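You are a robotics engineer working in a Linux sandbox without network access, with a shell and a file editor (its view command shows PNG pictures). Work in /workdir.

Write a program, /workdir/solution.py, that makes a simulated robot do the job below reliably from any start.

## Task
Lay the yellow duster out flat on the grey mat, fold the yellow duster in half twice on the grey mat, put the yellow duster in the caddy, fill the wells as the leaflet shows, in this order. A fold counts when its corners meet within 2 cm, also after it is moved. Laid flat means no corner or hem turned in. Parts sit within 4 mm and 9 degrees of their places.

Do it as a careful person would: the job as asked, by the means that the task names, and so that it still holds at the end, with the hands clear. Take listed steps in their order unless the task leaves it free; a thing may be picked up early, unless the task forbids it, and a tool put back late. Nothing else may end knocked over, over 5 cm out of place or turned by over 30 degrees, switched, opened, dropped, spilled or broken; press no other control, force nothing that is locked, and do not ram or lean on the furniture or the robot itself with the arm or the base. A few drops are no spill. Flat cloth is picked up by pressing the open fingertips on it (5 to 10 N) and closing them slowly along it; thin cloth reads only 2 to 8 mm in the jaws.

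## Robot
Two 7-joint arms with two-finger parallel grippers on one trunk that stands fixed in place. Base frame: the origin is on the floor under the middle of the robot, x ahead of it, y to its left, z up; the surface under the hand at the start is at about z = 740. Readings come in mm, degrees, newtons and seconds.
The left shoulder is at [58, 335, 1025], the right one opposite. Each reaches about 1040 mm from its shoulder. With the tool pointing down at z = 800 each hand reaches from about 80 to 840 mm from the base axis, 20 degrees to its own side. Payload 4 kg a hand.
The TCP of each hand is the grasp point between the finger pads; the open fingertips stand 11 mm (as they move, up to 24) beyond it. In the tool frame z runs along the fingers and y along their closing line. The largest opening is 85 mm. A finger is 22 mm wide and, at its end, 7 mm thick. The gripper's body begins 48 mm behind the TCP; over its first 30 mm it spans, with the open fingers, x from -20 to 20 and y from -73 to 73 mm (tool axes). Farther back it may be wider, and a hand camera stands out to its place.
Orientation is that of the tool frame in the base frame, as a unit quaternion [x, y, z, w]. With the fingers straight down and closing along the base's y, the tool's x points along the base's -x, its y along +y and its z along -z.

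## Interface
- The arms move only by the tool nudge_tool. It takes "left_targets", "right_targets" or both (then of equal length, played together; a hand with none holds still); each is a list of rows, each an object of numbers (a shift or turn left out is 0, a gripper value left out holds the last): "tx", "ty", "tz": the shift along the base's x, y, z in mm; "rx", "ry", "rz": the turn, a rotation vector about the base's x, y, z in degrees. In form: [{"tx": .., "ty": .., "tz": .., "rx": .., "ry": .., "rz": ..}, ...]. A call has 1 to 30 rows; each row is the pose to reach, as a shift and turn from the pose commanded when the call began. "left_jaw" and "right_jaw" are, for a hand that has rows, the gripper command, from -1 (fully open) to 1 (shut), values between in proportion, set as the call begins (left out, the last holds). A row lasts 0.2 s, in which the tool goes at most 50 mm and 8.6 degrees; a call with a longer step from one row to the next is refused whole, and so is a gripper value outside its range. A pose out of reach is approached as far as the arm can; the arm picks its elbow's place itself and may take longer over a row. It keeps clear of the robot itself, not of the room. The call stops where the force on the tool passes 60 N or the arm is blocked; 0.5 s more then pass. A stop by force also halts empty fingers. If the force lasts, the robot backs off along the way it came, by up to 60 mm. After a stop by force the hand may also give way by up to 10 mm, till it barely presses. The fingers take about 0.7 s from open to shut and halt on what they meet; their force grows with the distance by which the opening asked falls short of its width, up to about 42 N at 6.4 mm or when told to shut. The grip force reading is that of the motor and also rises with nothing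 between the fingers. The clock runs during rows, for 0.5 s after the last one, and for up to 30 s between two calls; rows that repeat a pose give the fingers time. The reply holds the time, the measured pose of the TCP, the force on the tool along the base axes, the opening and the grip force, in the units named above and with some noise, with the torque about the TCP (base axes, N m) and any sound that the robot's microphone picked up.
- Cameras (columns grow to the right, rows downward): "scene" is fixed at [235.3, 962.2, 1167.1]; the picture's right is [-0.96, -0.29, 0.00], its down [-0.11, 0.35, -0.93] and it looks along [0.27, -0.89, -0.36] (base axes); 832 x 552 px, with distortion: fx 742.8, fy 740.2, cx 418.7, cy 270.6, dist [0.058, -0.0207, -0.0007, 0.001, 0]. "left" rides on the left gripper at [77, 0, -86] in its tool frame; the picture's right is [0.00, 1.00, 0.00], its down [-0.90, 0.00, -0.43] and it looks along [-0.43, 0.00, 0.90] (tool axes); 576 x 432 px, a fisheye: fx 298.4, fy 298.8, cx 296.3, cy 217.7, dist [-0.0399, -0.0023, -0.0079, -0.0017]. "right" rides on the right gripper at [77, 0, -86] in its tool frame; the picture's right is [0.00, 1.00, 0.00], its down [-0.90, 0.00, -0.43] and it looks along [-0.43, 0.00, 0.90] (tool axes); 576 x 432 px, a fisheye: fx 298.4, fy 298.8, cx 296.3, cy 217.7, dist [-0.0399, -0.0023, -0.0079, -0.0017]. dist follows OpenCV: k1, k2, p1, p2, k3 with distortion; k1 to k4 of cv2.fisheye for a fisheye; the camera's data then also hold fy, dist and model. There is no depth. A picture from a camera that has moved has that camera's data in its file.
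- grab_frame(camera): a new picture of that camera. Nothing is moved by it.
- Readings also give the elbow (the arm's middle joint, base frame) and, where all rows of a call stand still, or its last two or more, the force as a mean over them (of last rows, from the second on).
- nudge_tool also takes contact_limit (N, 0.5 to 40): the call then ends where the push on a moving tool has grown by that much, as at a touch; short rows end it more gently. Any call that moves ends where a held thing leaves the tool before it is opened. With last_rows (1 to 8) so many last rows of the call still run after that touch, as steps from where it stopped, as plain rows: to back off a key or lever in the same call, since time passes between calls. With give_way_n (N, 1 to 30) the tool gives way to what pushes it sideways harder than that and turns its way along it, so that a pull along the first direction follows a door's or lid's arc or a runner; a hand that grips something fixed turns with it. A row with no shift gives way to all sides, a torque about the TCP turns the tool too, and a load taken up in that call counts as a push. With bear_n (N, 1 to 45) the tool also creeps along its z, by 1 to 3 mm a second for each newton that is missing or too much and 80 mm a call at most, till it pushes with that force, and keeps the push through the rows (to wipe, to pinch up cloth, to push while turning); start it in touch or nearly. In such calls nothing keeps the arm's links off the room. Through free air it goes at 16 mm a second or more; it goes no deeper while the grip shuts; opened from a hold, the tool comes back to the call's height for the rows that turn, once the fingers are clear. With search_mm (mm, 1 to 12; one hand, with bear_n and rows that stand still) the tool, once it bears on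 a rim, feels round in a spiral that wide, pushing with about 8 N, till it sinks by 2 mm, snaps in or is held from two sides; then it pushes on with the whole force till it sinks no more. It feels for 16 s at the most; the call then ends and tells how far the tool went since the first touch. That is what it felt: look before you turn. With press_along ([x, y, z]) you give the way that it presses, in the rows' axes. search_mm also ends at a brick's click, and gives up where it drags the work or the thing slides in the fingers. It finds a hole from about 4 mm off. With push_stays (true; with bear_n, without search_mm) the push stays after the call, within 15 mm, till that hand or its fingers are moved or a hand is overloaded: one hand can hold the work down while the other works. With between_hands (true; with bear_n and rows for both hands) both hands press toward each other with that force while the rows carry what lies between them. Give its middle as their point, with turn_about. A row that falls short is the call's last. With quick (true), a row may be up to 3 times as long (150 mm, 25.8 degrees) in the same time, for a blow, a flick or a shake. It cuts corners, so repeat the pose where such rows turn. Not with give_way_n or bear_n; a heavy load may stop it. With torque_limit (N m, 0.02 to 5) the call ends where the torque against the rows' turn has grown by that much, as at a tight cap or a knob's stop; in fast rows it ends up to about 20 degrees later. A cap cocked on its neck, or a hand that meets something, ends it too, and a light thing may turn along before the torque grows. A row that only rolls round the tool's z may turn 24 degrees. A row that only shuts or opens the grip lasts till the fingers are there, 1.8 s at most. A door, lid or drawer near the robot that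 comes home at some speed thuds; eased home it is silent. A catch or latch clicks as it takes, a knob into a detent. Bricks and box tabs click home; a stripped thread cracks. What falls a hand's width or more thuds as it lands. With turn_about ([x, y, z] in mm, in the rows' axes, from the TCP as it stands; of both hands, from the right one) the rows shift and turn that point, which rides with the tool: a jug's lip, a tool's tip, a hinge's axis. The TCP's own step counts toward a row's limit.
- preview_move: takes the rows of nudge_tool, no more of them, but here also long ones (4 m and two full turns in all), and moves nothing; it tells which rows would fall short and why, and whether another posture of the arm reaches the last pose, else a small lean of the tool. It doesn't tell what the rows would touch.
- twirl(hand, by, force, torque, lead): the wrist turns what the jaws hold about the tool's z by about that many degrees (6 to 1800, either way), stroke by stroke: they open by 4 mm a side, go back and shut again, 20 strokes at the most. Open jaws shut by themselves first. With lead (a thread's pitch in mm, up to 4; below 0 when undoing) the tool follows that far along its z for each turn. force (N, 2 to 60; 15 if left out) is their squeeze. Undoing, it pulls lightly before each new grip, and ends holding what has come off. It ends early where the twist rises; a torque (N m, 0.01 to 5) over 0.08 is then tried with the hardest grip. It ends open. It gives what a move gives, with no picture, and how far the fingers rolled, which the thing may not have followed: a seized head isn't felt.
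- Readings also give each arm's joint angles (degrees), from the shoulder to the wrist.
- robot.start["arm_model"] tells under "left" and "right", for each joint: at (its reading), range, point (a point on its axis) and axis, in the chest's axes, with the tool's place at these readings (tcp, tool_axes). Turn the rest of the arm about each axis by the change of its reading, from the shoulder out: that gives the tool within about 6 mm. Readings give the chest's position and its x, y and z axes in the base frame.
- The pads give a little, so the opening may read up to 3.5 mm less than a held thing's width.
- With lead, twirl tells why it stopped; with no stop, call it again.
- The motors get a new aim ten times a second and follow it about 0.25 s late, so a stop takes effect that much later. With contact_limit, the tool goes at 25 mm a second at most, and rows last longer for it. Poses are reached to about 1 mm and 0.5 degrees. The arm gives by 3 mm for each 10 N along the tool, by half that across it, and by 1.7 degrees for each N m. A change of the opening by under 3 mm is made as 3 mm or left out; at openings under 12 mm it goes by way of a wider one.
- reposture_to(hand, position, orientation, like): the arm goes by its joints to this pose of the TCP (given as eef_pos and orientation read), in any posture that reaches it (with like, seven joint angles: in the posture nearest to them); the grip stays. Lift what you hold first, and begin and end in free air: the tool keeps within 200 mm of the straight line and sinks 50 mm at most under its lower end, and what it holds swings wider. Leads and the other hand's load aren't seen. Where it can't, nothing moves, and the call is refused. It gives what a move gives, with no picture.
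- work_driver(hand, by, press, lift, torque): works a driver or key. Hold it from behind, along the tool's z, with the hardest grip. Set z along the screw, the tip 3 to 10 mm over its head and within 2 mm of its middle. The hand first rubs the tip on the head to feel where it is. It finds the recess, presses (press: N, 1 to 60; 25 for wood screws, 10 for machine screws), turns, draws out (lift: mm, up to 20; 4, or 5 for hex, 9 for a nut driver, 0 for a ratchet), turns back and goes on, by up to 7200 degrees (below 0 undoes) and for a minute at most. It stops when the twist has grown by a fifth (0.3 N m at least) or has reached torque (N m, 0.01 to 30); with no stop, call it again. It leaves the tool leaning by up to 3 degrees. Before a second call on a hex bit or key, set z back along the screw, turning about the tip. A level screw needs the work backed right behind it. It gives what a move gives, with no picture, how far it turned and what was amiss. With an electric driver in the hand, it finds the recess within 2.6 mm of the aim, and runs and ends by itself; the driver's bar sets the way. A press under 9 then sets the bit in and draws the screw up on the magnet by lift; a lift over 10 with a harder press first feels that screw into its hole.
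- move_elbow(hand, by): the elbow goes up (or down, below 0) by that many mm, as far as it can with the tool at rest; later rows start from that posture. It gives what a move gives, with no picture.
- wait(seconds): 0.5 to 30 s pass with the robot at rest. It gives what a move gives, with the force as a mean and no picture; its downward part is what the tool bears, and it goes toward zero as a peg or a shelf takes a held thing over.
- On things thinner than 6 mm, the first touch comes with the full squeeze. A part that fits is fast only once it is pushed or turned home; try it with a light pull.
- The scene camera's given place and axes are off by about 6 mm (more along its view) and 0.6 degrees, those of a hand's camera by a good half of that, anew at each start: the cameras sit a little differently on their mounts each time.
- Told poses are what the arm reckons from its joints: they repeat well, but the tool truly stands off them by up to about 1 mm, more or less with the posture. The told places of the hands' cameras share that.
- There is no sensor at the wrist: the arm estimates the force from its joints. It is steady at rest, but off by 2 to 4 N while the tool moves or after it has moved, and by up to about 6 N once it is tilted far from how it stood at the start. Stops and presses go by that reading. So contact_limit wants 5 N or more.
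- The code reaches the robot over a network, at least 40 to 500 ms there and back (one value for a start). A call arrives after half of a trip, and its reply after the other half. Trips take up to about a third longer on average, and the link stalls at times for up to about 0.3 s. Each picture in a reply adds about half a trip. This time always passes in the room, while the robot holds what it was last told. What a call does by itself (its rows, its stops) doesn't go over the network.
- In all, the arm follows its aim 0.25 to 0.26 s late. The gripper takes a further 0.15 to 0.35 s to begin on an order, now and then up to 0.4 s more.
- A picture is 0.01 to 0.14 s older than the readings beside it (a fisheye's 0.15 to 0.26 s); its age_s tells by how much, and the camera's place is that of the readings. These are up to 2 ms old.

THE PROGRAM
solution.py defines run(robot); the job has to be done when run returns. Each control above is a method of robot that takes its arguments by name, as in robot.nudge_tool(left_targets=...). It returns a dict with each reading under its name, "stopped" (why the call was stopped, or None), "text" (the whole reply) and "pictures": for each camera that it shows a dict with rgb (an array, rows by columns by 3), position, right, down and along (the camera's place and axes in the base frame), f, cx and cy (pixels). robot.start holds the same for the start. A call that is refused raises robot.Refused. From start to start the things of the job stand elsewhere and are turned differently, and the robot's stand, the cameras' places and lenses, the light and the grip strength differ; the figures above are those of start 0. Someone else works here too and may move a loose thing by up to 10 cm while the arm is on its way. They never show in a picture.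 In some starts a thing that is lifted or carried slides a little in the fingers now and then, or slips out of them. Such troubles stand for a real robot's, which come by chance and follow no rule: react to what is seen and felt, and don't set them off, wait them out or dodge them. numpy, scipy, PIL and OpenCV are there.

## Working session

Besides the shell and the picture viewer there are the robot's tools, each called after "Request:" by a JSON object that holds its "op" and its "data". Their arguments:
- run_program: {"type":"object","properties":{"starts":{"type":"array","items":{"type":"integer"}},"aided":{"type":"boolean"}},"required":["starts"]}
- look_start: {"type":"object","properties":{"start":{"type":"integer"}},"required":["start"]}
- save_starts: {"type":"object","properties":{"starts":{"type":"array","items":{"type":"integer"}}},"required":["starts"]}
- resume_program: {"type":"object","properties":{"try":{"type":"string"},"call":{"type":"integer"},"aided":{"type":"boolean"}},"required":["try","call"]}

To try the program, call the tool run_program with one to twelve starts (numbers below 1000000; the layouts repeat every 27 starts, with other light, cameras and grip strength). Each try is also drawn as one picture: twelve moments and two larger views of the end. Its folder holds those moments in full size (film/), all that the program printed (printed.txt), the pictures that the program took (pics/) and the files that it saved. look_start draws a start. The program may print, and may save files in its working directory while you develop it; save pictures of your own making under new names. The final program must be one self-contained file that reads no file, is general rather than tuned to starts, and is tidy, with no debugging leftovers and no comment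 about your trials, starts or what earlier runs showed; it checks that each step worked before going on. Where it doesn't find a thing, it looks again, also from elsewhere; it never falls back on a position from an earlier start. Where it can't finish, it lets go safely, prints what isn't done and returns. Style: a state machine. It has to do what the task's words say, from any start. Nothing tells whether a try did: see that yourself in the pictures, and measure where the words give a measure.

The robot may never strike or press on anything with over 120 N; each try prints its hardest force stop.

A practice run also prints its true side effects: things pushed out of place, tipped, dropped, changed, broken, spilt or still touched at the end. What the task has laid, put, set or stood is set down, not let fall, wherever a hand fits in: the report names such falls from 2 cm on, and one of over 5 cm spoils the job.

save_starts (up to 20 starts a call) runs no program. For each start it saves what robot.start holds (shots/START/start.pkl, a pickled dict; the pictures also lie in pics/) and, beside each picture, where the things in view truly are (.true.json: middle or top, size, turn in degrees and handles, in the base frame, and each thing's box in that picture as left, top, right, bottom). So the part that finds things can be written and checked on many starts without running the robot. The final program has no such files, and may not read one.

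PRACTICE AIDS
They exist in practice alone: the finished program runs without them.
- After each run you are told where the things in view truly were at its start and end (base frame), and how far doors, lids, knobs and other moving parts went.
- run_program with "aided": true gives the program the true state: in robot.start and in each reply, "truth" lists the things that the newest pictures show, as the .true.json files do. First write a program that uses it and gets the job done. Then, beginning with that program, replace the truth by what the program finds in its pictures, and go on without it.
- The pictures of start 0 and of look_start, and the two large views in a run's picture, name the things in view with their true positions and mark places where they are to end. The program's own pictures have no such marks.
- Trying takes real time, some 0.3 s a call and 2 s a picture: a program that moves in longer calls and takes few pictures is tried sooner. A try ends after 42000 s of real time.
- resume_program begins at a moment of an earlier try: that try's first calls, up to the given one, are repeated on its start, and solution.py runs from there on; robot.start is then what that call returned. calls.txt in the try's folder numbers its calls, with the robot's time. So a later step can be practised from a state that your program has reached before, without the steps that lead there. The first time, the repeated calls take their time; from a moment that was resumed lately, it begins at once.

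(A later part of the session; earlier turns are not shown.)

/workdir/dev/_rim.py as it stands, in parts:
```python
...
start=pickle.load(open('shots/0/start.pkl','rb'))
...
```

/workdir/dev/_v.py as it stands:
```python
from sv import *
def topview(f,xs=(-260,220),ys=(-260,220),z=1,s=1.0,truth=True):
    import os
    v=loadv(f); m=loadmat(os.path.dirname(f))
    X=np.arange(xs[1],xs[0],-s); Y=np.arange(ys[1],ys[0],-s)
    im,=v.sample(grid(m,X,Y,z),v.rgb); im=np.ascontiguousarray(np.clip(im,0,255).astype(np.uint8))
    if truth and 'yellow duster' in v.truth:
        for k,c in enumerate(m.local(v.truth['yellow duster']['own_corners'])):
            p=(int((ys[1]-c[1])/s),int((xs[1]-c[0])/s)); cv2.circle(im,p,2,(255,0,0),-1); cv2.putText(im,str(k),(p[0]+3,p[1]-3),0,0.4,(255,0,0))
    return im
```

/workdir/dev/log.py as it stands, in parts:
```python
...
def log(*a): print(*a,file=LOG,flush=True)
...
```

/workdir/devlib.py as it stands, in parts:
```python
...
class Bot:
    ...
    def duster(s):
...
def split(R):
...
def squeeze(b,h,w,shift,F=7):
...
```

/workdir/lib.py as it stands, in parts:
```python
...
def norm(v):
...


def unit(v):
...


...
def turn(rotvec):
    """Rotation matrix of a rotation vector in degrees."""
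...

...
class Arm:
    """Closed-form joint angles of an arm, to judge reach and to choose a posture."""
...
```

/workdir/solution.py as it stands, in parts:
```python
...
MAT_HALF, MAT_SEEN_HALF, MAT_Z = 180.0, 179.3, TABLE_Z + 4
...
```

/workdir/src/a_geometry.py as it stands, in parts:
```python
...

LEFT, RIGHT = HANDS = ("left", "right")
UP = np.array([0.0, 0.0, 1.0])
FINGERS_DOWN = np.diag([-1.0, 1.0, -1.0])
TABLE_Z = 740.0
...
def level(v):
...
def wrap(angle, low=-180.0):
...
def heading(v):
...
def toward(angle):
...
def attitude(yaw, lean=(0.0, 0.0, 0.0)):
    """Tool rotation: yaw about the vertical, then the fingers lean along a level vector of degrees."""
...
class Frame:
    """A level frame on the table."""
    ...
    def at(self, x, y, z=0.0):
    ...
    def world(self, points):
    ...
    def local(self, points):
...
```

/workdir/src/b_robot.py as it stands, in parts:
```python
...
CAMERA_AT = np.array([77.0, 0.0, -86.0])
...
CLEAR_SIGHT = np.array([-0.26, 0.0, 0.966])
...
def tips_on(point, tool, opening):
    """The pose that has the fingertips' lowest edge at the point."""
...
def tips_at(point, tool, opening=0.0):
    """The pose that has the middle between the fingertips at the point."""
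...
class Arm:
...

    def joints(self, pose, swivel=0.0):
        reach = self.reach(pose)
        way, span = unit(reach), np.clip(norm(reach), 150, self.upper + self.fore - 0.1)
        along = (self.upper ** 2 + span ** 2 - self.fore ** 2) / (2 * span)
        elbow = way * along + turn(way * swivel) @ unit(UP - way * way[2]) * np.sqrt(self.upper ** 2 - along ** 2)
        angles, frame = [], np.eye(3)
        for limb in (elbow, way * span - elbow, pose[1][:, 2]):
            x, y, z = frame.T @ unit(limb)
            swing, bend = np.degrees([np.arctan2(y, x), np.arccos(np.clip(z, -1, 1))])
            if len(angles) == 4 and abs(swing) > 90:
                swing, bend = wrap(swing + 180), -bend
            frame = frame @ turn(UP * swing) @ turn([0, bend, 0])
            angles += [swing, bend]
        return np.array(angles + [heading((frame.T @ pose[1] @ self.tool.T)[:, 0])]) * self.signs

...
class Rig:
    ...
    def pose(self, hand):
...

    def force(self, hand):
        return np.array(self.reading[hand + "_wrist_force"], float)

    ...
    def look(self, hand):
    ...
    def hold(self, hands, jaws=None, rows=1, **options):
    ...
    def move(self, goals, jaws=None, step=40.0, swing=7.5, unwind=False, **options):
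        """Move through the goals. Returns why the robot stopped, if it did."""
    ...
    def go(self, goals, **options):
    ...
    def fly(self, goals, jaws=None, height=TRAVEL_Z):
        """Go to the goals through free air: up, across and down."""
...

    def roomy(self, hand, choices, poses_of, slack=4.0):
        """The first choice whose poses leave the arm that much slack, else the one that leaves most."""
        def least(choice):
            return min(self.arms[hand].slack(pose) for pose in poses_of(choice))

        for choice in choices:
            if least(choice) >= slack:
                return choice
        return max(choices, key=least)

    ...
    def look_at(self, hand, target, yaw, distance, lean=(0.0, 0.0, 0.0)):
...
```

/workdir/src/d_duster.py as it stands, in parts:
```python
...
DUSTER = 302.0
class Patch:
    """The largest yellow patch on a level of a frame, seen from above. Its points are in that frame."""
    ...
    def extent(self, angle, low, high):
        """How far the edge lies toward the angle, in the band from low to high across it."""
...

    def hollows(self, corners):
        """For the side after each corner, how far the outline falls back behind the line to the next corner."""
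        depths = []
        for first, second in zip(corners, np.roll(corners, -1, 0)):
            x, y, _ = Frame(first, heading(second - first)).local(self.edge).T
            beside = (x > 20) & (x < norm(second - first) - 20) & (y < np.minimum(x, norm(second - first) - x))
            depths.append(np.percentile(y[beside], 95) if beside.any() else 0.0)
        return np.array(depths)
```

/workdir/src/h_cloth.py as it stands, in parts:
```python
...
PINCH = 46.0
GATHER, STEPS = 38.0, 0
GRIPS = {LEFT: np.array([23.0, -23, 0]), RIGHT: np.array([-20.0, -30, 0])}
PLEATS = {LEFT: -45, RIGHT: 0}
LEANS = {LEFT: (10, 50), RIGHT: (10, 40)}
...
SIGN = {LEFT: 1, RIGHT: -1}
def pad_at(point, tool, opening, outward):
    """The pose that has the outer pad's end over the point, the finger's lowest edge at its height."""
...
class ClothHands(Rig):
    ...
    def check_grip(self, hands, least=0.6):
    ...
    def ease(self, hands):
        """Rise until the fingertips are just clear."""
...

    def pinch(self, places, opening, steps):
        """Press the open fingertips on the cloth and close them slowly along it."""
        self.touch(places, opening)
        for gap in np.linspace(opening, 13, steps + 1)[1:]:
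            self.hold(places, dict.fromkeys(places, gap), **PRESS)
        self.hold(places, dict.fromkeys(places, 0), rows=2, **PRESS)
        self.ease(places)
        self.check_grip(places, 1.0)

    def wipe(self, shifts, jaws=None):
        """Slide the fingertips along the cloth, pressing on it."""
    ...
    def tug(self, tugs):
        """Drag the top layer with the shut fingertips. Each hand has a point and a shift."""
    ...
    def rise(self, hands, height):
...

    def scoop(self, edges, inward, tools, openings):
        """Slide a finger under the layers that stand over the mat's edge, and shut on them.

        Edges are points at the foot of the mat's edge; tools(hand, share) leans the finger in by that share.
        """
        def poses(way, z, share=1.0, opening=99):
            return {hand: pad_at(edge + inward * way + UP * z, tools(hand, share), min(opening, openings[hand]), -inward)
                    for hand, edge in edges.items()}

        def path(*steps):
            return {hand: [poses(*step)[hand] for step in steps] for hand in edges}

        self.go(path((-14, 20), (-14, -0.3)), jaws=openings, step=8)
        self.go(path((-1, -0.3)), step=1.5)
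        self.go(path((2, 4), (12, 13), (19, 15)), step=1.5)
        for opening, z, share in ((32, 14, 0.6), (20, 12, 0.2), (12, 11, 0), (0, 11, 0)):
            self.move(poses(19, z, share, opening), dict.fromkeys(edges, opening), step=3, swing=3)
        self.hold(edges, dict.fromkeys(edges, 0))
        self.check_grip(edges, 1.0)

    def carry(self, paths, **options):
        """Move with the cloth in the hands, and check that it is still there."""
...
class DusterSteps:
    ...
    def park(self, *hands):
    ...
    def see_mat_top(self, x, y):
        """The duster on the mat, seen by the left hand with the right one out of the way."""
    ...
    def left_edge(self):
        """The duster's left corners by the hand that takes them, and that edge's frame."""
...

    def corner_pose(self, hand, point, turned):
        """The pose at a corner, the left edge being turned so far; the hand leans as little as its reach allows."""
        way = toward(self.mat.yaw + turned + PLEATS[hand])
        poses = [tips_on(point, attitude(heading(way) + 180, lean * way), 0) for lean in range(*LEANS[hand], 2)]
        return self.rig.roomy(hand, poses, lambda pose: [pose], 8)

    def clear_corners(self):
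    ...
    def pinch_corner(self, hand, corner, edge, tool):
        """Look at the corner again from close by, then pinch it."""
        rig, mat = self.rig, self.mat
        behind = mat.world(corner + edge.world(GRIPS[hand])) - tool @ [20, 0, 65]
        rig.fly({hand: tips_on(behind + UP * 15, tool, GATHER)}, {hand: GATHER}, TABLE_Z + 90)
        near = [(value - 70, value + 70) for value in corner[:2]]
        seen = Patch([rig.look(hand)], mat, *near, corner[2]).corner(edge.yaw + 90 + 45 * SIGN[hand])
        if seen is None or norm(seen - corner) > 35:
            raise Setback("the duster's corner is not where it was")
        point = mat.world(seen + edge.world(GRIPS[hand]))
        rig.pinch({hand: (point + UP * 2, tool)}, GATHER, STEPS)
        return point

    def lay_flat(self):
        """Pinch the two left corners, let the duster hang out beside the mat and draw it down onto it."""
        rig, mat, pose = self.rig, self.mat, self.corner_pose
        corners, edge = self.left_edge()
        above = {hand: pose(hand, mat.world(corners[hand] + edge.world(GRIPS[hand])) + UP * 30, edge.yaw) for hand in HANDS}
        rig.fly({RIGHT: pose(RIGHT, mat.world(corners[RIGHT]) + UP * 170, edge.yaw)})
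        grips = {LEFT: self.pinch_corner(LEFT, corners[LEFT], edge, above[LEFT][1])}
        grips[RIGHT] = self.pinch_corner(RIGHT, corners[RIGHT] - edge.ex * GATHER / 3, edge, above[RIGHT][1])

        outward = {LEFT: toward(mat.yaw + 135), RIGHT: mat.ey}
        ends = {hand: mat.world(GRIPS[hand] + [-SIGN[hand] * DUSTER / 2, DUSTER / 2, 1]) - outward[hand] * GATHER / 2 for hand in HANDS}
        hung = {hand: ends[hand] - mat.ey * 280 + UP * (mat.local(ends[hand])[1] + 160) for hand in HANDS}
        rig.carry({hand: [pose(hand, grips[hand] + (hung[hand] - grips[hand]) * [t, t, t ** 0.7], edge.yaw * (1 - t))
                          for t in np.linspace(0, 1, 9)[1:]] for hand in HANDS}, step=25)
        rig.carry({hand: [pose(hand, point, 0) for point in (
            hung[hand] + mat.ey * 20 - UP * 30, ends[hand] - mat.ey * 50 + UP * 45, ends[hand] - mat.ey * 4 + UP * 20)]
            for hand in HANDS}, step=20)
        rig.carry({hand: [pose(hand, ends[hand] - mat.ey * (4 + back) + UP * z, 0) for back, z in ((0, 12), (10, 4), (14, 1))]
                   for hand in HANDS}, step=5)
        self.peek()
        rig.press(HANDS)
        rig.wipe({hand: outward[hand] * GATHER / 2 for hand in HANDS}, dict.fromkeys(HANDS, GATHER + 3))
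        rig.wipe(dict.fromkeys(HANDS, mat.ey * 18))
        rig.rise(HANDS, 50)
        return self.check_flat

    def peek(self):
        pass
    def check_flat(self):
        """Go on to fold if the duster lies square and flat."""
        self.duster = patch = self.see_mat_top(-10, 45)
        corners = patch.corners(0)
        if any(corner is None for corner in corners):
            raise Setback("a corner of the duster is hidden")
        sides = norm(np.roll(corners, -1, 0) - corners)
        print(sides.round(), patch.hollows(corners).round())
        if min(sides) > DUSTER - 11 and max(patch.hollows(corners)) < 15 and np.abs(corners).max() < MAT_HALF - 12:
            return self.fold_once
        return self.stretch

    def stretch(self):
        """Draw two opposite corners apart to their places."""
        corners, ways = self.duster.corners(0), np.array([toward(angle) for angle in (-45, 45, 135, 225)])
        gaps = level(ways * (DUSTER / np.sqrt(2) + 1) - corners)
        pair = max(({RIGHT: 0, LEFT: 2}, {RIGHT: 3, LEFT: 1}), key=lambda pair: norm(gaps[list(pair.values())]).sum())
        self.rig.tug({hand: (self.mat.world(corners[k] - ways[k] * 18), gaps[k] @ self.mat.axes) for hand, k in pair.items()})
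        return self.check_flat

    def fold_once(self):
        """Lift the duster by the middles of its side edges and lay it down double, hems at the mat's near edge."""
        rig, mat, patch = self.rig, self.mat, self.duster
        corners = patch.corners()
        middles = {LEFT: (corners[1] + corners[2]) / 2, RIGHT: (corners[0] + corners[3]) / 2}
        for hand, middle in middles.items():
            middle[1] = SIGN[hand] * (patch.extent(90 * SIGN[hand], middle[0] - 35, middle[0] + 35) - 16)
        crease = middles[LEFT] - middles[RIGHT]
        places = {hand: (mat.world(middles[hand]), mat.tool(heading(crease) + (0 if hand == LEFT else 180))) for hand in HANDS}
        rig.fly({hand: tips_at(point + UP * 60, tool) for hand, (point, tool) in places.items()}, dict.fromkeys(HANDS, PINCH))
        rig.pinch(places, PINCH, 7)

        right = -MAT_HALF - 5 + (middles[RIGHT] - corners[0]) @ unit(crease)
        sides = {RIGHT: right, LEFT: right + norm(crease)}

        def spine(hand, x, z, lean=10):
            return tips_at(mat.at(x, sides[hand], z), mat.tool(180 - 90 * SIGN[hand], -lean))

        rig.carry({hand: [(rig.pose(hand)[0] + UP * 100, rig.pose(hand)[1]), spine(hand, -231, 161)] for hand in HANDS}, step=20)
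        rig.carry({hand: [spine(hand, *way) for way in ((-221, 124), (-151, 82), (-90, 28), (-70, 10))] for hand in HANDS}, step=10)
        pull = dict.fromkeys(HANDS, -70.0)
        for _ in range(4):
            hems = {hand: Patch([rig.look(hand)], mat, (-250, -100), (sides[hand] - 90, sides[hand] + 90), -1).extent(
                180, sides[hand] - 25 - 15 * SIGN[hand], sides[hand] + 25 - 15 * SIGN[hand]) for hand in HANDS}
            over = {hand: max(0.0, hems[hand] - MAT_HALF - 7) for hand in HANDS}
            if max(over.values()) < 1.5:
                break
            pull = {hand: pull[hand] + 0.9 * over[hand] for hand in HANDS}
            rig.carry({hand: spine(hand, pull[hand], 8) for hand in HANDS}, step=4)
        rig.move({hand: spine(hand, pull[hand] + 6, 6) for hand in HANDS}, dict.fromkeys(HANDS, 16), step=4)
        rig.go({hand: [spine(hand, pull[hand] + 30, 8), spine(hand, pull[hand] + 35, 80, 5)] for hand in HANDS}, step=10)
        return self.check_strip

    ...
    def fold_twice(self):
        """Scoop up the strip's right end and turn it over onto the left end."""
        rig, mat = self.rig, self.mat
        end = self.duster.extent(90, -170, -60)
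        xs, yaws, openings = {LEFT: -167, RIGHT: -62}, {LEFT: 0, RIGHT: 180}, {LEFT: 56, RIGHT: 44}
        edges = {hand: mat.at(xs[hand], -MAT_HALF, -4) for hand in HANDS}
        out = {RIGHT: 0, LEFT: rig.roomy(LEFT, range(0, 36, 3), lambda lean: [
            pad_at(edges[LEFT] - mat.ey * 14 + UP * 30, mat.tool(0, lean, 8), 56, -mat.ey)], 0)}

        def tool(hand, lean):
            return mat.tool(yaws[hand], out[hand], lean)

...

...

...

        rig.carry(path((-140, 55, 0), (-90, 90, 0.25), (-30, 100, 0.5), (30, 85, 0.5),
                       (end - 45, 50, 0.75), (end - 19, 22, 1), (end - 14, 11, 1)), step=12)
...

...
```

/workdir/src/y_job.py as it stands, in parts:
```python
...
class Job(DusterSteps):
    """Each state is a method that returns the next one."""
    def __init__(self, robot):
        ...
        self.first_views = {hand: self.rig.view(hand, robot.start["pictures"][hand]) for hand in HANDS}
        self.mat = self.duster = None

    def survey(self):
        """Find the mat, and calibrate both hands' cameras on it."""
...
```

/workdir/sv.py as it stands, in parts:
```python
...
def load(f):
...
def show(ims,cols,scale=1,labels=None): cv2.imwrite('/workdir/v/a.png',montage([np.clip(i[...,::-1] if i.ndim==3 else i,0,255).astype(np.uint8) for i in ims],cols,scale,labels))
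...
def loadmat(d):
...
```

```bash
cd /workdir; ls runs/075_start90/ runs/075_start90/film; cat runs/075_start90/printed.txt; python - <<'E'
exec(open('dev/_v.py').read())
ims=[topview(f,(-200,200),(-200,200),s=0.8) for f in ['runs/075_start90/view044l.pkl','runs/075_start90/view076l.pkl']]
f=sorted(glob.glob('runs/075_start90/film/*'))[-1]; im=cv2.imread(f)[...,::-1]; print(im.shape)
ims.append(cv2.resize(im,None,fx=0.9,fy=0.9)[:500,:700])
show(ims,3)
E
```

```text
runs/075_start90/:
calls.txt
film
film.png
log.txt
pics
printed.txt
solution.py
state.pkl
view000l.pkl
view000r.pkl
view003r.pkl
view005r.pkl
view008l.pkl
view010l.pkl
view013r.pkl
view016l.pkl
view025r.pkl
view044l.pkl
view052l.pkl
view060l.pkl
view068l.pkl
view076l.pkl

runs/075_start90/film:
00_0s.png
01_17s.png
02_30s.png
03_51s.png
04_67s.png
05_83s.png
06_95s.png
07_107s.png
08_121s.png
09_143s.png
10_159s.png
11_177s.png
[297. 284. 283. 298.] [ 8. 16. 15.  3.]
[293. 287. 285. 290.] [ 5. 12. 13.  4.]
[295. 290. 287. 298.] [ 8. 11. 11.  6.]
[294. 296. 287. 299.] [ 8.  8. 14.  5.]
[295. 297. 293. 298.] [8. 6. 8. 7.]
fold_once: the left hand does not hold the duster
(400, 640, 3)
```

View /workdir/v/a.png

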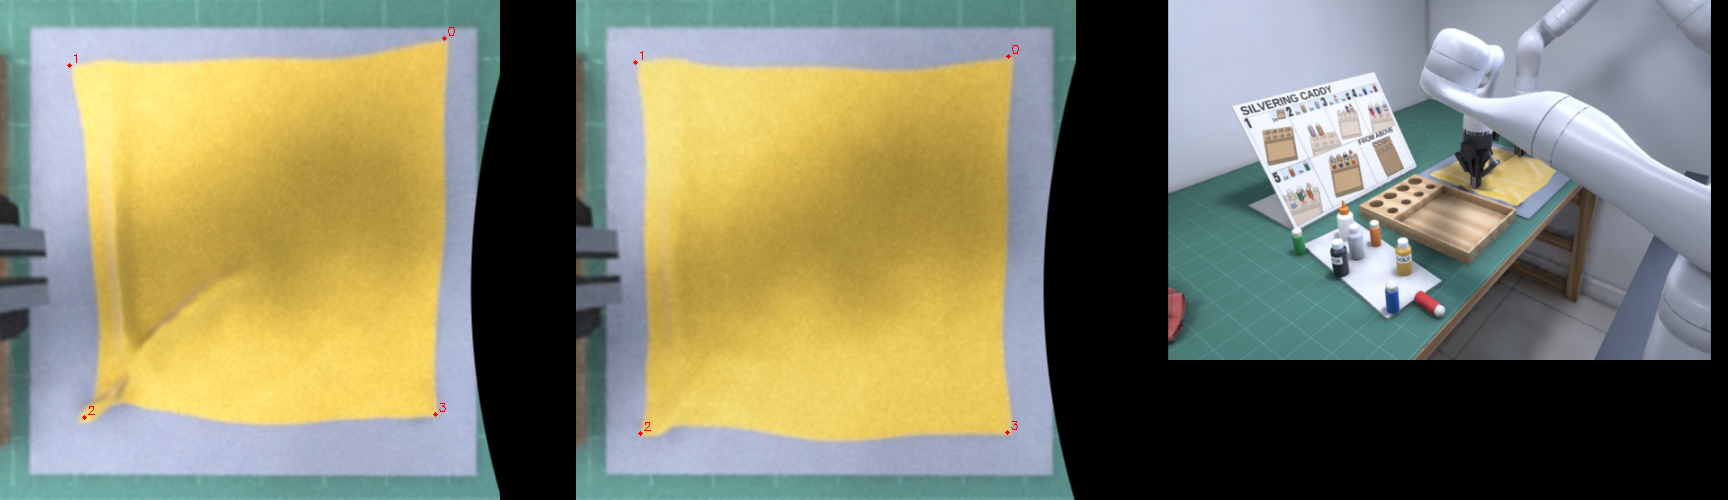

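```bash
cd /workdir; grep -l -E "\-231|-3\b.*yaw|yaw.*-3\b|sk=" runs/0[0-6]*_start11/solution.py | tr '\n' ' '; echo; for r in 063; do sed -n '/^def run/,$p' runs/${r}_start11/solution.py | head -50; cat runs/${r}_start11/printed.txt | cut -c1-150 | head -40; head -3 runs/${r}_start11/calls.txt; done
```

```text
def run(robot):
    b=Bot(robot); b.hold({'left':None},1); b.look('left')
    M,ex,ey,yw=matframe(b); C=rel(b)
    D=lambda v: dict(zip(SH,v)); sg=D((1,-1))
    R=lambda h,l=0: tool(yw+180-90*sg[h],l,yw+180)
    g=D(((C[1]+C[2])/2-ey*16,(C[0]+C[3])/2+ey*16))
    for h in SH: g[h][2]=745
    travel(b,**{h:(g[h]+UP*120,R(h)) for h in SH})
    gather(b,{h:(g[h],R(h)) for h in SH}); b.hold({h:0 for h in SH},1); b.look('left'); b.look('right'); rel(b)
    assert min(b.r[h+'_width'] for h in SH)>1.8
    half=np.linalg.norm(g['left']-g['right'])/2; xs=-185+140; L=136; y0=-31
    at=lambda h,x,z,l=0: (mid(M+ex*x+ey*(sg[h]*half+y0)+UP*z,R(h,l)),R(h,l))
    b.go(**{h:[(b.pose(h)[0]+UP*100,None),at(h,xs-L-50,L+25,10)] for h in SH},step=20)
    b.go(**{h:[at(h,xs-L-40,L-12,10),at(h,xs-L+30,L-54,10)] for h in SH},step=10); b.look('left'); b.look('right'); rel(b)
    b.go(**{h:[at(h,xs-45,28,10),at(h,xs-25,10,10)] for h in SH},step=10); b.look('left'); b.look('right'); C=rel(b)
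    x=D((xs-25,xs-25)); K=D(((1,2),(0,3)))
    for k in range(2):
        for h in SH: x[h]+=max(0,-186-np.mean([(C[i]-M)@ex for i in K[h]]))*.9
        b.go(**{h:at(h,x[h],8,10) for h in SH},step=4); b.look('left'); C=rel(b)
    b.go(**{h:at(h,x[h]+6,6,10) for h in SH},jaws={h:16 for h in SH},step=4)
    b.go(**{h:[at(h,x[h]+30,8,10),at(h,x[h]+35,80,5)] for h in SH},step=10)
    b.look('left'); b.look('right'); C=rel(b)
    M,ex,ey,P,T=frame(b)
    X=D((-167,-62)); yaw=D((0,180)); mu=D((18,0)); lam=D((8,10)); W=D((56,44))
    def at(y,z,w=None): 
        return {h:(lowedge(P(X[h],-180+y,z-4),T(yaw[h],mu[h],lam[h]),W[h] if w is None else w,-ey),T(yaw[h],mu[h],lam[h])) for h in SH}
    travel(b,right=at(-13,120)['right'],jaws={'right':44})
    travel(b,**at(-13,50),jaws=W); b.go(**at(-13,-.3),step=8)
    for h in SH: b.show(h); b.look(h)
    b.go(**at(-1,-.3),step=1.5)
    b.go(**{h:[at(2,4)[h],at(16,16)[h]] for h in SH},step=1.5); b.look('left'); b.look('right'); rel(b)
    for w in (36,24,12,0):
        b.go(**at(18,15,w),step=3,jaws={h:w for h in SH})
    b.hold({h:0 for h in SH},1)
    for h in SH: b.show(h); b.look(h)
    C=rel(b)
    def at(y,z,ly,m): return {h:(mid(P(X[h],y,z),T(yaw[h],m*(h=='left'),ly)),T(yaw[h],m*(h=='left'),ly)) for h in SH}
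    def go(*S,**k):
        b.go(**{h:[s[h] for s in S] for h in SH},**{'step':12,'turn':5,**k}); b.look('left'); b.look('right'); rel(b)
        for h in SH: b.show(h)
    yt=((C[1]+C[2])/2-M)@ey
    go(at(-140,55,0,18),at(-90,90,-5,18),at(-30,100,-10,18))
    go(at(30,85,-10,18),at(yt-45,50,-15,18),at(yt-17,22,-20,18),at(yt-12,11,-20,18))
    go(at(yt-2,12,-20,18),jaws={h:24 for h in SH},step=4)
    go(at(yt+12,22,-20,18),at(yt+20,100,-10,10))
   rel [[148, -158, 1], [151, 144, 2], [-145, 157, 1], [-151, -140, 1]] top 5.0 open 1.0
gather dt 1.6 [(2.1, 38.8, 5.1, 769.1), (2.1, 38.5, 4.6, 769.3)]
   rel [[131, -161, 1], [139, 140, 2], [-133, 154, 1], [-131, -144, 1]] top 16.0 open 0.92
   rel [[-228, -191, -3], [-216, 108, -32], [-217, 118, -34], [-234, -176, -17]] top 97.0 open 0.33
   rel [[-198, -191, -3], [-200, 111, -3], [-203, 119, -3], [-199, -179, -3]] top 25.0 open 0.5
   rel [[-190, -188, 0], [-187, 112, 1], [-190, 121, 1], [-188, -177, 1]] top 22.0 open 0.52
   rel [[-189, -188, 0], [-185, 113, 1], [-188, 120, 1], [-187, -176, 1]] top 23.0 open 0.52
   rel [[-187, -188, 1], [-186, 113, 1], [-187, 119, 1], [-181, -178, 2]] top 15.0 open 0.53
36  left t 93.1 p [433.0, -279.9, 766.1] F [0.7, -0.6, 3.9] w 56.1 g 0.1 q [64.7, 76.7, -10.7, 25.8, 30.2, 81.0, 103.1] 
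37  right t 93.1 p [544.3, -279.1, 766.1] F [0.1, -0.4, -0.6] w 44.1 g 0.0 q [-1.1, 45.2, -1.2, 97.7, -14.4, 38.8, 15.6] 
   rel [[-185, -162, 19], [-185, 113, 1], [-187, 119, 1], [-177, -158, 23]] top 23.0 open 0.51
47  left t 108.4 p [432.3, -277.2, 782.8] F [1.9, 0.3, 0.9] w 1.2 g 39.0 q [64.5, 74.9, -10.7, 26.8, 30.1, 81.8, 103.2] 
48  right t 108.4 p [545.2, -269.9, 779.8] F [-0.1, -0.6, -2.1] w 2.1 g 38.4 q [-0.2, 43.9, -1.1, 97.0, -14.4, 40.8, 14.0] 
   rel [[-184, -163, 17], [-185, 113, 1], [-187, 118, 2], [-174, -162, 18]] top 19.0 open 0.51
   rel [[-183, -29, 101], [-186, 113, 1], [-187, 118, 2], [-173, -30, 102]] top 107.0 open 0.35
52  left t 113.3 p [423.1, -137.9, 867.6] F [1.5, -0.4, 1.1] w 1.2 g 38.9 q [49.8, 38.5, -13.1, 91.9, 33.9, 37.5, 92.0] 
52  right t 113.3 p [534.9, -129.2, 868.1] F [0.4, 0.7, -3.0] w 2.1 g 39.4 q [36.2, 40.5, 13.6, 83.4, 0.8, 60.5, -21.8] 
   rel [[-183, 105, 11], [-186, 113, 1], [-187, 118, 2], [-173, 104, 13]] top 28.0 open 0.26
55  left t 118.2 p [413.6, -1.7, 776.9] F [1.2, -0.9, 3.5] w 1.2 g 38.4 q [54.2, 38.7, 16.1, 126.4, 43.0, -15.1, 87.7] 
55  right t 118.2 p [525.3, 6.2, 777.7] F [1.0, 1.2, 0.1] w 2.1 g 38.5 q [50.5, 61.2, 15.6, 60.4, 2.3, 71.9, -38.2] 
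   rel [[-185, 112, 11], [-186, 113, 1], [-188, 118, 1], [-175, 113, 11]] top 23.0 open 0.28
58  left t 120.3 p [412.3, 10.8, 776.6] F [1.6, -0.5, 0.4] w 24.3 g 0.0 q [53.7, 38.4, 17.2, 128.1, 43.1, -16.8, 88.8] 
58  right t 120.3 p [524.6, 17.7, 778.3] F [0.6, -1.7, -1.0] w 24.0 g 0.1 q [51.0, 62.1, 15.4, 58.1, 2.1, 73.5, -38.8] 
   rel [[-185, 112, 11], [-186, 113, 1], [-188, 118, 1], [-175, 113, 11]] top 23.0 open 0.28
61  left t 123.6 p [414.5, 27.0, 867.4] F [1.8, 0.7, 0.0] w 24.3 g 0.0 q [12.9, 31.8, -38.5, 111.7, 37.8, 33.6, 101.1] 
61  right t 123.6 p [523.2, 35.1, 868.7] F [1.6, 0.5, -2.2] w 24.0 g 0.1 q [48.4, 51.4, 13.7, 60.6, -2.2, 74.5, -34.4] 
1 5.1 s nudge_tool
2 7.0 s nudge_tool
3 8.3 s nudge_tool
```

```bash
cd /workdir; cat dev/_rim.py; python - <<'E'
from sv import *
st=pickle.load(open('shots/19/start.pkl','rb'))
arms={h:Arm(st,h) for h in HANDS}
def fk(hand,q):
    m=st['arm_model'][hand]; P=np.array(m['point'],float); A=unit(m['axis']); tcp=np.array(m['tcp'],float)
    for i in range(7):
        R=turn(A[i]*(q[i]-m['at'][i])); P[i:]=(P[i:]-P[i])@R.T+P[i]; tcp=R@(tcp-P[i])+P[i]; A[i:]=A[i:]@R.T
    return np.array([P[1],P[3],P[5],tcp])+st['chest position']
def dist(a,b):
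    t=np.linspace(0,1,40)[:,None]
    for i in range(3):
        print([round(float(norm((a[i]+t*(a[i+1]-a[i]))[:,None]-(b[j]+t*(b[j+1]-b[j]))[None]).min())) for j in range(3)])
for ql,qr in (([55,64,4,36,2,69,-24],[7,56,-7,51,6,63,1]),([55,59,3,41,2,69,-22],[8,52,-6,52,6,66,-3])):
    a,b=fk('left',ql),fk('right',qr); print(a.round(),b.round()); dist(a,b)
print(loadmat('runs/075_start100').origin)
E
grep -E "^(1[4-9]|2[0-4]) " runs/075_start100/log.txt | cut -c1-200
```

```text
from sv import *
import types
start=pickle.load(open('shots/0/start.pkl','rb'))
class R: pass
r=R(); r.start=start
for f in surveys():
    d=pickle.load(open(f,'rb')); T=d['truth']; s=int(f.split('start')[1].split('/')[0])
    j=Job(r); j.mat=tframe(T); C=j.mat.local(T['yellow duster']['own_corners'])
    j.duster=types.SimpleNamespace(corners=lambda:list(C))
    out=[]
    j.rig.tug=lambda t: out.append(t[RIGHT][1][:2].round())
    j.clear_corners(); corners,edge=j.left_edge()
    L=[round(norm(yaw_and_lean(j.corner_pose(h,j.mat.world(corners[h]+edge.world(GRIPS[h]))+UP*30,edge.yaw)[1])[1])) for h in HANDS]
    print(s%27,L,*out,end='; ')
[[  64.  333. 1025.]
 [ 281.   23. 1209.]
 [ 464. -227. 1154.]
 [ 523. -257.  852.]] [[  61. -336. 1025.]
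 [ 406. -293. 1261.]
 [ 699. -221. 1171.]
 [ 753. -208.  867.]]
[329, 344, 485]
[138, 96, 236]
[138, 96, 233]
[[  64.  333. 1025.]
 [ 271.   37. 1241.]
 [ 452. -214. 1187.]
 [ 506. -248.  884.]] [[  61. -336. 1025.]
 [ 389. -290. 1285.]
 [ 685. -215. 1210.]
 [ 739. -208.  905.]]
[340, 350, 486]
[139, 96, 234]
[139, 96, 233]
[544.12 -10.32 744.  ]
14 nudge t47 r p[798, -172, 937] F[-2, 0, 5] w85.3 g0 q[9, 58, -7, 34, 5, 72, 6]  
15 nudge t51 l p[507, -271, 838] F[0, 0, 0] w38.0 g0 q[59, 62, 6, 44, 2, 60, -31]  
16 look left [[360, -442, -3], [256, -158, -2], [-30, -261, -3], [87, -450, 9]] top 9 open 0.99
17 nudge t53 l p[540, -286, 770] F[2, -2, -1] w38.0 g0 q[56, 73, 6, 33, 2, 61, -30]  
18 nudge t54 l p[541, -287, 766] F[0, 1, 4] w38.3 g1 q[57, 73, 6, 33, 2, 60, -30]  
19 nudge t55 l p[541, -287, 766] F[0, 0, 6] w38.3 g1 q[57, 73, 6, 33, 2, 60, -30]  
20 nudge t61 l p[543, -287, 766] F[2, 1, 7] w2.3 g9 q[56, 73, 6, 33, 2, 60, -30]  
21 nudge t62 l p[543, -287, 766] F[2, 0, 5] w2.3 g8 q[56, 73, 6, 32, 2, 60, -30]  
22 nudge t63 l p[542, -286, 766] F[2, -1, 3] w2.3 g8 q[56, 73, 6, 32, 2, 60, -30]  
23 nudge t64 l p[540, -286, 767] F[3, 0, -1] w2.3 g8 q[57, 73, 6, 32, 2, 61, -30]  
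24 nudge t64 l p[540, -286, 770] F[2, -1, -2] w2.3 g8 q[57, 73, 6, 32, 2, 61, -30]  
```

```bash
cd /workdir; python - <<'E'
import re
p='src/b_robot.py'; s=open(p).read()
s=s.replace('''    def joints(self, pose, swivel=0.0):
        reach = self.reach(pose)
        way, span = unit(reach), np.clip(norm(reach), 150, self.upper + self.fore - 0.1)
        along = (self.upper ** 2 + span ** 2 - self.fore ** 2) / (2 * span)
        elbow = way * along + turn(way * swivel) @ unit(UP - way * way[2]) * np.sqrt(self.upper ** 2 - along ** 2)
        angles, frame = [], np.eye(3)
        for limb in (elbow, way * span - elbow, pose[1][:, 2]):
''','''    def limbs(self, pose):
        """The upper arm, the forearm and the hand as vectors, with the elbow up."""
        reach = self.reach(pose)
        way, span = unit(reach), np.clip(norm(reach), 150, self.upper + self.fore - 0.1)
        along = (self.upper ** 2 + span ** 2 - self.fore ** 2) / (2 * span)
        upper = way * along + unit(UP - way * way[2]) * np.sqrt(self.upper ** 2 - along ** 2)
        return np.array([upper, way * span - upper, pose[1][:, 2] * self.hand])

    def spine(self, pose):
        """Points along the arm's middle, down to the gripper."""
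        return self.shoulder + np.cumsum(np.repeat(self.limbs(pose) / 12, 12, axis=0), axis=0)[:-6]

    def joints(self, pose):
        angles, frame = [], np.eye(3)
        for limb in self.limbs(pose):
''')
s=s.replace('''    def roomy(self, hand, choices, poses_of, slack=4.0):
        """The first choice whose poses leave the arm that much slack, else the one that leaves most."""
        def least(choice):
            return min(self.arms[hand].slack(pose) for pose in poses_of(choice))
''','''    def room(self, hand, pose, other=None):
        """The arm's slack at the pose. Nearness to the other arm, if its pose is given, counts as a limit."""
        slack = self.arms[hand].slack(pose)
        if other is None:
            return slack
        gap = norm(self.arms[hand].spine(pose)[:, None] - self.arms[OTHER[hand]].spine(other)).min()
        return min(slack, (gap - 100) / 3)

    def roomy(self, hand, choices, poses_of, slack=4.0, other=None):
        """The first choice whose poses leave the arm that much room, else the one that leaves most."""
        def least(choice):
            return min(self.room(hand, pose, other) for pose in poses_of(choice))
''')
s=s.replace('''    def force(self, hand):''','''    def squeeze(self, hand):
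        return self.reading[hand + "_grip_force"]

    def force(self, hand):''')
open(p,'w').write(s)
p='src/a_geometry.py'; s=open(p).read()
s=s.replace('''LEFT, RIGHT = HANDS = ("left", "right")
''','''LEFT, RIGHT = HANDS = ("left", "right")
OTHER = {LEFT: RIGHT, RIGHT: LEFT}
''')
open(p,'w').write(s)

p='src/h_cloth.py'; s=open(p).read()
s=s.replace('''GATHER, STEPS = 38.0, 0
''','''GATHER = 38.0
INSET, LET_GO, FOLD_LOSS, REGRIP = 16.0, 0, 3.0, 5
''')
s=s.replace('''    def pinch(self, places, opening, steps):''','''    def tighten(self, hands):
        """Shut again those fingers that have halted short of their full squeeze."""
        weak = [hand for hand in hands if self.squeeze(hand) < 12]
        for opening in (REGRIP, 0) if weak else ():
            self.hold(weak, dict.fromkeys(weak, opening))

    def pinch(self, places, opening, steps=0):''')
s=s.replace('''        self.ease(places)
        self.check_grip(places, 1.0)
''','''        self.ease(places)
        self.tighten(places)
        self.check_grip(places, 1.0)
''')
s=s.replace('''        self.hold(edges, dict.fromkeys(edges, 0))
        self.check_grip(edges, 1.0)
''','''        self.tighten(edges)
        self.check_grip(edges, 1.0)
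''')
s=s.replace('''    def corner_pose(self, hand, point, turned):
        """The pose at a corner, the left edge being turned so far; the hand leans as little as its reach allows."""
        way = toward(self.mat.yaw + turned + PLEATS[hand])
        poses = [tips_on(point, attitude(heading(way) + 180, lean * way), 0) for lean in range(*LEANS[hand], 2)]
        return self.rig.roomy(hand, poses, lambda pose: [pose], 8)
''','''    def corner_pose(self, hand, point, turned, other=None):
        """The pose at a corner, the left edge being turned so far; the hand leans as little as its room allows."""
        way = toward(self.mat.yaw + turned + PLEATS[hand])
        poses = [tips_on(point, attitude(heading(way) + 180, lean * way), 0) for lean in range(*LEANS[hand], 2)]
        return self.rig.roomy(hand, poses, lambda pose: [pose], 8, other)

    def corner_paths(self, steps):
        """Both hands' poses for steps that give each hand's point and how far the left edge is turned."""
        right = [self.corner_pose(RIGHT, points[RIGHT], turned) for points, turned in steps]
        left = [self.corner_pose(LEFT, points[LEFT], turned, other) for (points, turned), other in zip(steps, right)]
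        return {LEFT: left, RIGHT: right}
''')
s=s.replace("GATHER, STEPS)","GATHER)")
a=s.index('        rig, mat, pose = self.rig, self.mat, self.corner_pose'); b=s.index('        self.peek()')
s=s[:a]+'''        rig, mat = self.rig, self.mat
        corners, edge = self.left_edge()
        above = self.corner_paths([({hand: mat.world(corners[hand] + edge.world(GRIPS[hand])) + UP * 30 for hand in HANDS}, edge.yaw)])
        rig.fly({RIGHT: self.corner_pose(RIGHT, mat.world(corners[RIGHT]) + UP * 170, edge.yaw)})
        grips = {LEFT: self.pinch_corner(LEFT, corners[LEFT], edge, above[LEFT][0][1])}
        grips[RIGHT] = self.pinch_corner(RIGHT, corners[RIGHT] - edge.ex * GATHER / 3, edge, above[RIGHT][0][1])

        outward = {LEFT: toward(mat.yaw + 135), RIGHT: mat.ey}
        ends = {hand: mat.world(GRIPS[hand] + [-SIGN[hand] * DUSTER / 2, DUSTER / 2, 1]) - outward[hand] * GATHER / 2 for hand in HANDS}
        hung = {hand: ends[hand] - mat.ey * 280 + UP * (mat.local(ends[hand])[1] + 160) for hand in HANDS}

        def short_of(points, *ways):
            return [({hand: points[hand] - mat.ey * back + UP * z for hand in HANDS}, 0) for back, z in ways]

        rig.carry(self.corner_paths([({hand: grips[hand] + (hung[hand] - grips[hand]) * [t, t, t ** 0.7] for hand in HANDS},
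                                      edge.yaw * (1 - t)) for t in np.linspace(0, 1, 9)[1:]]), step=25)
        rig.carry(self.corner_paths(short_of(hung, (-20, -30)) + short_of(ends, (50, 45), (4, 20))), step=20)
        rig.carry(self.corner_paths(short_of(ends, (4, 12), (14, 4), (18, 1))), step=5)
'''+s[b:]
s=s.replace('''        rig.rise(HANDS, 50)
        return self.check_flat
''','''        rig.rise(HANDS, 50)
        self.stretches = 0
        return self.check_flat
''')
s=s.replace("if min(sides) > DUSTER - 11 and","if self.stretches and min(sides) > DUSTER - 10 and")
a=s.index('        """Draw two opposite corners'); b=s.index('        self.rig.tug({hand: (self.mat.world(corners[k]')
s=s[:a]+'''        """Draw the two corners of a side to their places."""
        corners, ways = self.duster.corners(0), np.array([toward(angle) for angle in (-45, 45, 135, 225)])
        gaps = level(ways * (DUSTER / np.sqrt(2) + 1) - corners)
        sides = [{LEFT: 2, RIGHT: 3}, {LEFT: 2, RIGHT: 1}, {LEFT: 1, RIGHT: 0}][:3 if self.stretches else 2]
        pair = max(sides, key=lambda pair: sum(norm(gaps[k]) + gaps[k] @ ways[k] for k in pair.values()))
        self.stretches += 1
'''+s[b:]
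s=s.replace("middle[0] + 35) - 16)","middle[0] + 35) - INSET)")
s=s.replace("right = -MAT_HALF - 5 + (middles","right = -MAT_HALF + 0 + (middles")
s=s.replace('''        rig.carry({hand: [spine(hand, *way) for way in ((-221, 124)''','''        pulls = []
        for _ in range(6):
            sides[LEFT] += 3
            rig.carry({hand: spine(hand, -231, 161) for hand in HANDS})
            pulls.append((rig.force(RIGHT) - rig.force(LEFT)) @ mat.ey / 2)
            if pulls[-1] > pulls[0] + 3:
                break
        print("pulls", norm(crease).round(), np.round(pulls, 1))
        rig.carry({hand: [spine(hand, *way) for way in ((-221, 124)''')
s=s.replace('''        rig.move({hand: spine(hand, pull[hand] + 6, 6) for hand in HANDS}, dict.fromkeys(HANDS, 16), step=4)
        rig.go({hand: [spine(hand, pull[hand] + 30, 8), spine(hand, pull[hand] + 35, 80, 5)] for hand in HANDS}, step=10)
''','''        if LET_GO == 0:
            rig.move({hand: spine(hand, pull[hand] + 6, 6) for hand in HANDS}, dict.fromkeys(HANDS, 16), step=4)
            self.peek()
            rig.go({hand: [spine(hand, pull[hand] + 30, 8), spine(hand, pull[hand] + 35, 80, 5)] for hand in HANDS}, step=10)
        else:
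            rig.move({hand: spine(hand, pull[hand] + 8, 13) for hand in HANDS}, dict.fromkeys(HANDS, 24), step=4)
            self.peek()
            rig.go({hand: [spine(hand, pull[hand] + 38, 15), spine(hand, pull[hand] + 42, 80, 5)] for hand in HANDS}, step=10)
''')
s=s.replace("{LEFT: -167, RIGHT: -62}","{LEFT: -168, RIGHT: -57}")
a=s.index('        rig.carry(path((-140, 55, 0)')
s=s[:a]+'''        rig.carry(path((-140, 55, 0), (-90, 90, 0.25), (-30, 100, 0.5), (20, 80, 0.5), (end - 65, 40, 0.75), (end - 48, 14, 1)), step=12)
        strip, bands = self.duster, {LEFT: (-176, -160), RIGHT: (-64, -48)}
        ys = dict.fromkeys(HANDS, end - 48)
        for round_ in range(3):
            seen = {hand: Patch([rig.look(hand)], mat, (-260, 40), (-130, 200), 5) for hand in HANDS}
            short = {hand: 2 * (seen[hand].span(90, *bands[hand]) + FOLD_LOSS) - strip.span(90, *bands[hand]) for hand in HANDS}
            if round_ == 0:
                aside = (seen[RIGHT].extent(0, end - 22, end - 12) - strip.extent(0, -170, -160)
                         - seen[LEFT].extent(180, end - 22, end - 12) + strip.extent(180, -170, -160)) / 2
                xs = {hand: xs[hand] + aside for hand in HANDS}
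            print("short", {hand: round(short[hand], 1) for hand in HANDS}, round(aside, 1))
            if max(short.values()) < 3:
                break
            ys = {hand: ys[hand] + 0.85 * max(short[hand], 0) for hand in HANDS}
            for z in (20, 11):
                rig.carry({hand: path((ys[hand] - (z - 11) / 2, z, 1))[hand] for hand in HANDS}, step=6)
        self.peek()
        rig.move({hand: path((ys[hand] + 10, 12, 1))[hand] for hand in HANDS}, dict.fromkeys(HANDS, 24), step=4)
        rig.go({hand: path((ys[hand] + 30, 20, 1), (ys[hand] + 38, 100, 0.5))[hand] for hand in HANDS}, step=12, swing=5)
        return self.check_packet

    def check_packet(self):
        self.duster = self.see_mat_top(-90, 50)
        return self.stow

    def stow(self):
        """Scoop up the packet at its four corners and draw it down into the caddy's bay."""
        rig, mat, bay = self.rig, self.mat, self.bay
        y = self.duster.extent(90, -172, -150) - 26
        edges = {LEFT: mat.at(-MAT_HALF, y, -4)}

        def leaning_in(_, share):
            return mat.tool(90, 10 * share, -2)

        rig.fly({LEFT: pad_at(edges[LEFT] - mat.ex * 14 + UP * 40, leaning_in(LEFT, 1), 44, -mat.ex)}, {LEFT: 44})
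        rig.scoop(edges, mat.ex, leaning_in, {LEFT: 44}, 22)
        self.peek()
        rig.carry({LEFT: [tips_at(mat.at(x, y, z), mat.tool(90)) for x, z in ((-145, 60), (-100, 130), (-90, 190))]}, step=12)

        def path(*steps):
            return {LEFT: [tips_at(bay.at(x, 32, z), bay.tool(90, lean)) for x, z, lean in steps]}

        rig.carry(path((75, 190, 0), (75, 130, 0)), step=20)
        rig.carry(path((50, 105, 0), (0, 65, 5), (-45, 25, 8), (-55, 12, 8)), step=12)
        self.peek()
        rig.move(path((-63, 12, 8)), {LEFT: 18}, step=4)
        rig.go(path((-74, 20, 5), (-74, 120, 5)), step=12)
        return self.check_stowed

    def check_stowed(self):
        self.rig.look_at(LEFT, self.bay.origin, 90, 300)
        return None
'''
s=s.replace("def scoop(self, edges, inward, tools, openings):","def scoop(self, edges, inward, tools, openings, depth=19):").replace("(12, 13), (19, 15))","(12, 13), (depth, 15))").replace("poses(19, z, share, opening)","poses(depth, z, share, opening)")
open(p,'w').write(s)
p='src/d_duster.py'; s=open(p).read()
s=s.replace('''    def hollows(''','''    def span(self, angle, low, high):
        return self.extent(angle, low, high) + self.extent(angle + 180, low, high)

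    def hollows(''')
open(p,'w').write(s)
p='src/y_job.py'; s=open(p).read()
s=s.replace("self.mat = self.duster = None","self.mat = self.duster = self.bay = None\n        self.stretches = 0")
open(p,'w').write(s)
E
cat > dev/var.py <<'E'
START=int(os.getcwd().split('start')[-1]) if 'start' in os.getcwd() else 0
INSET=(16.,28.)[START%2]; LET_GO=START//2%2; REGRIP=(5,1.2)[START//4%2]
log('## var',INSET,LET_GO,REGRIP)
_stow=Job.stow
def stow(self):
    t=TRUTH['caddy']; c=Frame([*t['centre'][:2],746],wrap(t['yaw']+45,0)%90-45); self.bay=Frame(c.at(-49,0),c.yaw); log('bay',self.mat.local(self.bay.origin).round(),round(c.yaw-self.mat.yaw))
    return _stow(self)
Job.stow=stow
_cs=Job.check_strip
def check_strip(self):
    r=_cs(self)
    if START%3==0:
        try:
            m=self.mat
            for tgt,yaw,lean in ((m.at(-170,115),270,-30*m.ey),(m.at(-170,115),320,(m.ex-m.ey)*18)):
                tool=attitude(m.yaw+yaw,lean); self.rig.fly({LEFT:(tgt-tool@(170*CLEAR_SIGHT+CAMERA_AT)+UP*10,tool)}); self.rig.look(LEFT)
            self.park(LEFT)
        except Setback as e: log('!! look',e)
    return r
Job.check_strip=check_strip
E
python - <<'E'
import pickle,glob
d=pickle.load(open(glob.glob('/workdir/runs/065_start*/survey.pkl')[0],'rb'))
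for k,t in d['truth'].items(): print(k,{a:b for a,b in t.items() if a not in('box','name')})
E
python build.py dev/log.py dev/var.py; python -c "import lib"; python -m pyflakes solution.py 2>&1 | head
```

```text
yellow duster {'centre': [648.0, -307.0, 741.0], 'corners': [[478.0, -182.0, 745.0], [528.0, -480.0, 741.0], [828.0, -436.0, 741.0], [778.0, -138.0, 742.0]], 'top_z': 746.0, 'own_corners': [[828.0, -436.0, 741.0], [778.0, -138.0, 742.0], [478.0, -182.0, 745.0], [528.0, -480.0, 741.0]], 'lies_open': 1.0}
grey mat_top {'top': [490.0, -22.0, 744.0], 'size': [356.0, 356.0], 'yaw': -88.0}
caddy_top {'top': [446.0, 322.0, 746.0], 'size': [194.0, 200.0], 'yaw': -93.0}
caddy {'centre': [495.0, 320.0, 755.0], 'size': [206.0, 310.0, 30.0], 'yaw': -93.0, 'tilt': 0, 'foot_top_z': [740.0, 770.0]}
silver paint bottle {'centre': [365.0, 499.0, 783.0], 'size': [30.0, 30.0, 74.0], 'yaw': -55.0, 'tilt': 0, 'foot_top_z': [746.0, 820.0]}
gold paint bottle {'centre': [452.0, 580.0, 783.0], 'size': [30.0, 30.0, 74.0], 'yaw': -13.0, 'tilt': 0, 'foot_top_z': [746.0, 820.0]}
black paint bottle {'centre': [551.0, 500.0, 783.0], 'size': [30.0, 30.0, 74.0], 'yaw': -14.0, 'tilt': 0, 'foot_top_z': [746.0, 820.0]}
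white glue bottle {'centre': [679.0, 522.0, 772.0], 'size': [34.0, 34.0, 92.0], 'yaw': 68.0, 'tilt': 69, 'foot_top_z': [733.0, 810.0]}
red paint dauber {'centre': [583.0, 584.0, 776.0], 'size': [22.0, 22.0, 60.0], 'yaw': -178.0, 'tilt': 0, 'foot_top_z': [746.0, 806.0]}
blue paint dauber {'centre': [338.0, 558.0, 776.0], 'size': [22.0, 22.0, 60.0], 'yaw': 150.0, 'tilt': 0, 'foot_top_z': [746.0, 806.0]}
green paint dauber {'centre': [390.0, 636.0, 751.0], 'size': [22.0, 22.0, 60.0], 'yaw': -176.0, 'tilt': 90, 'foot_top_z': [739.0, 763.0]}
orange paint dauber {'centre': [429.0, 528.0, 776.0], 'size': [22.0, 22.0, 60.0], 'yaw': -91.0, 'tilt': 0, 'foot_top_z': [746.0, 806.0]}
grey mat {'centre': [490.0, -22.0, 742.0], 'size': [360.0, 360.0, 4.0], 'yaw': -88.0, 'tilt': 0, 'foot_top_z': [740.0, 744.0]}
bottle board {'centre': [468.0, 528.0, 743.0], 'size': [130.0, 290.0, 6.0], 'yaw': -87.0, 'tilt': 0, 'foot_top_z': [740.0, 746.0]}
caddy leaflet {'centre': [807.0, 350.0, 873.0], 'size': [420.0, 193.0, 265.0], 'yaw': -86.0, 'tilt': 0, 'foot_top_z': [740.0, 1005.0]}
red painting t-shirt {'centre': [719.0, 887.0, 772.0], 'corners': [[601.0, 840.0, 748.0], [675.0, 789.0, 742.0], [818.0, 958.0, 744.0], [770.0, 988.0, 743.0]], 'top_z': 851.0, 'own_corners': [[714.0, 966.0, 741.0], [723.0, 894.0, 741.0], [621.0, 838.0, 741.0], [796.0, 942.0, 741.0]], 'lies_open': 0.21, 'neck': [697.0, 804.0, 745.0]}
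python3.13: No module named pyflakes
```

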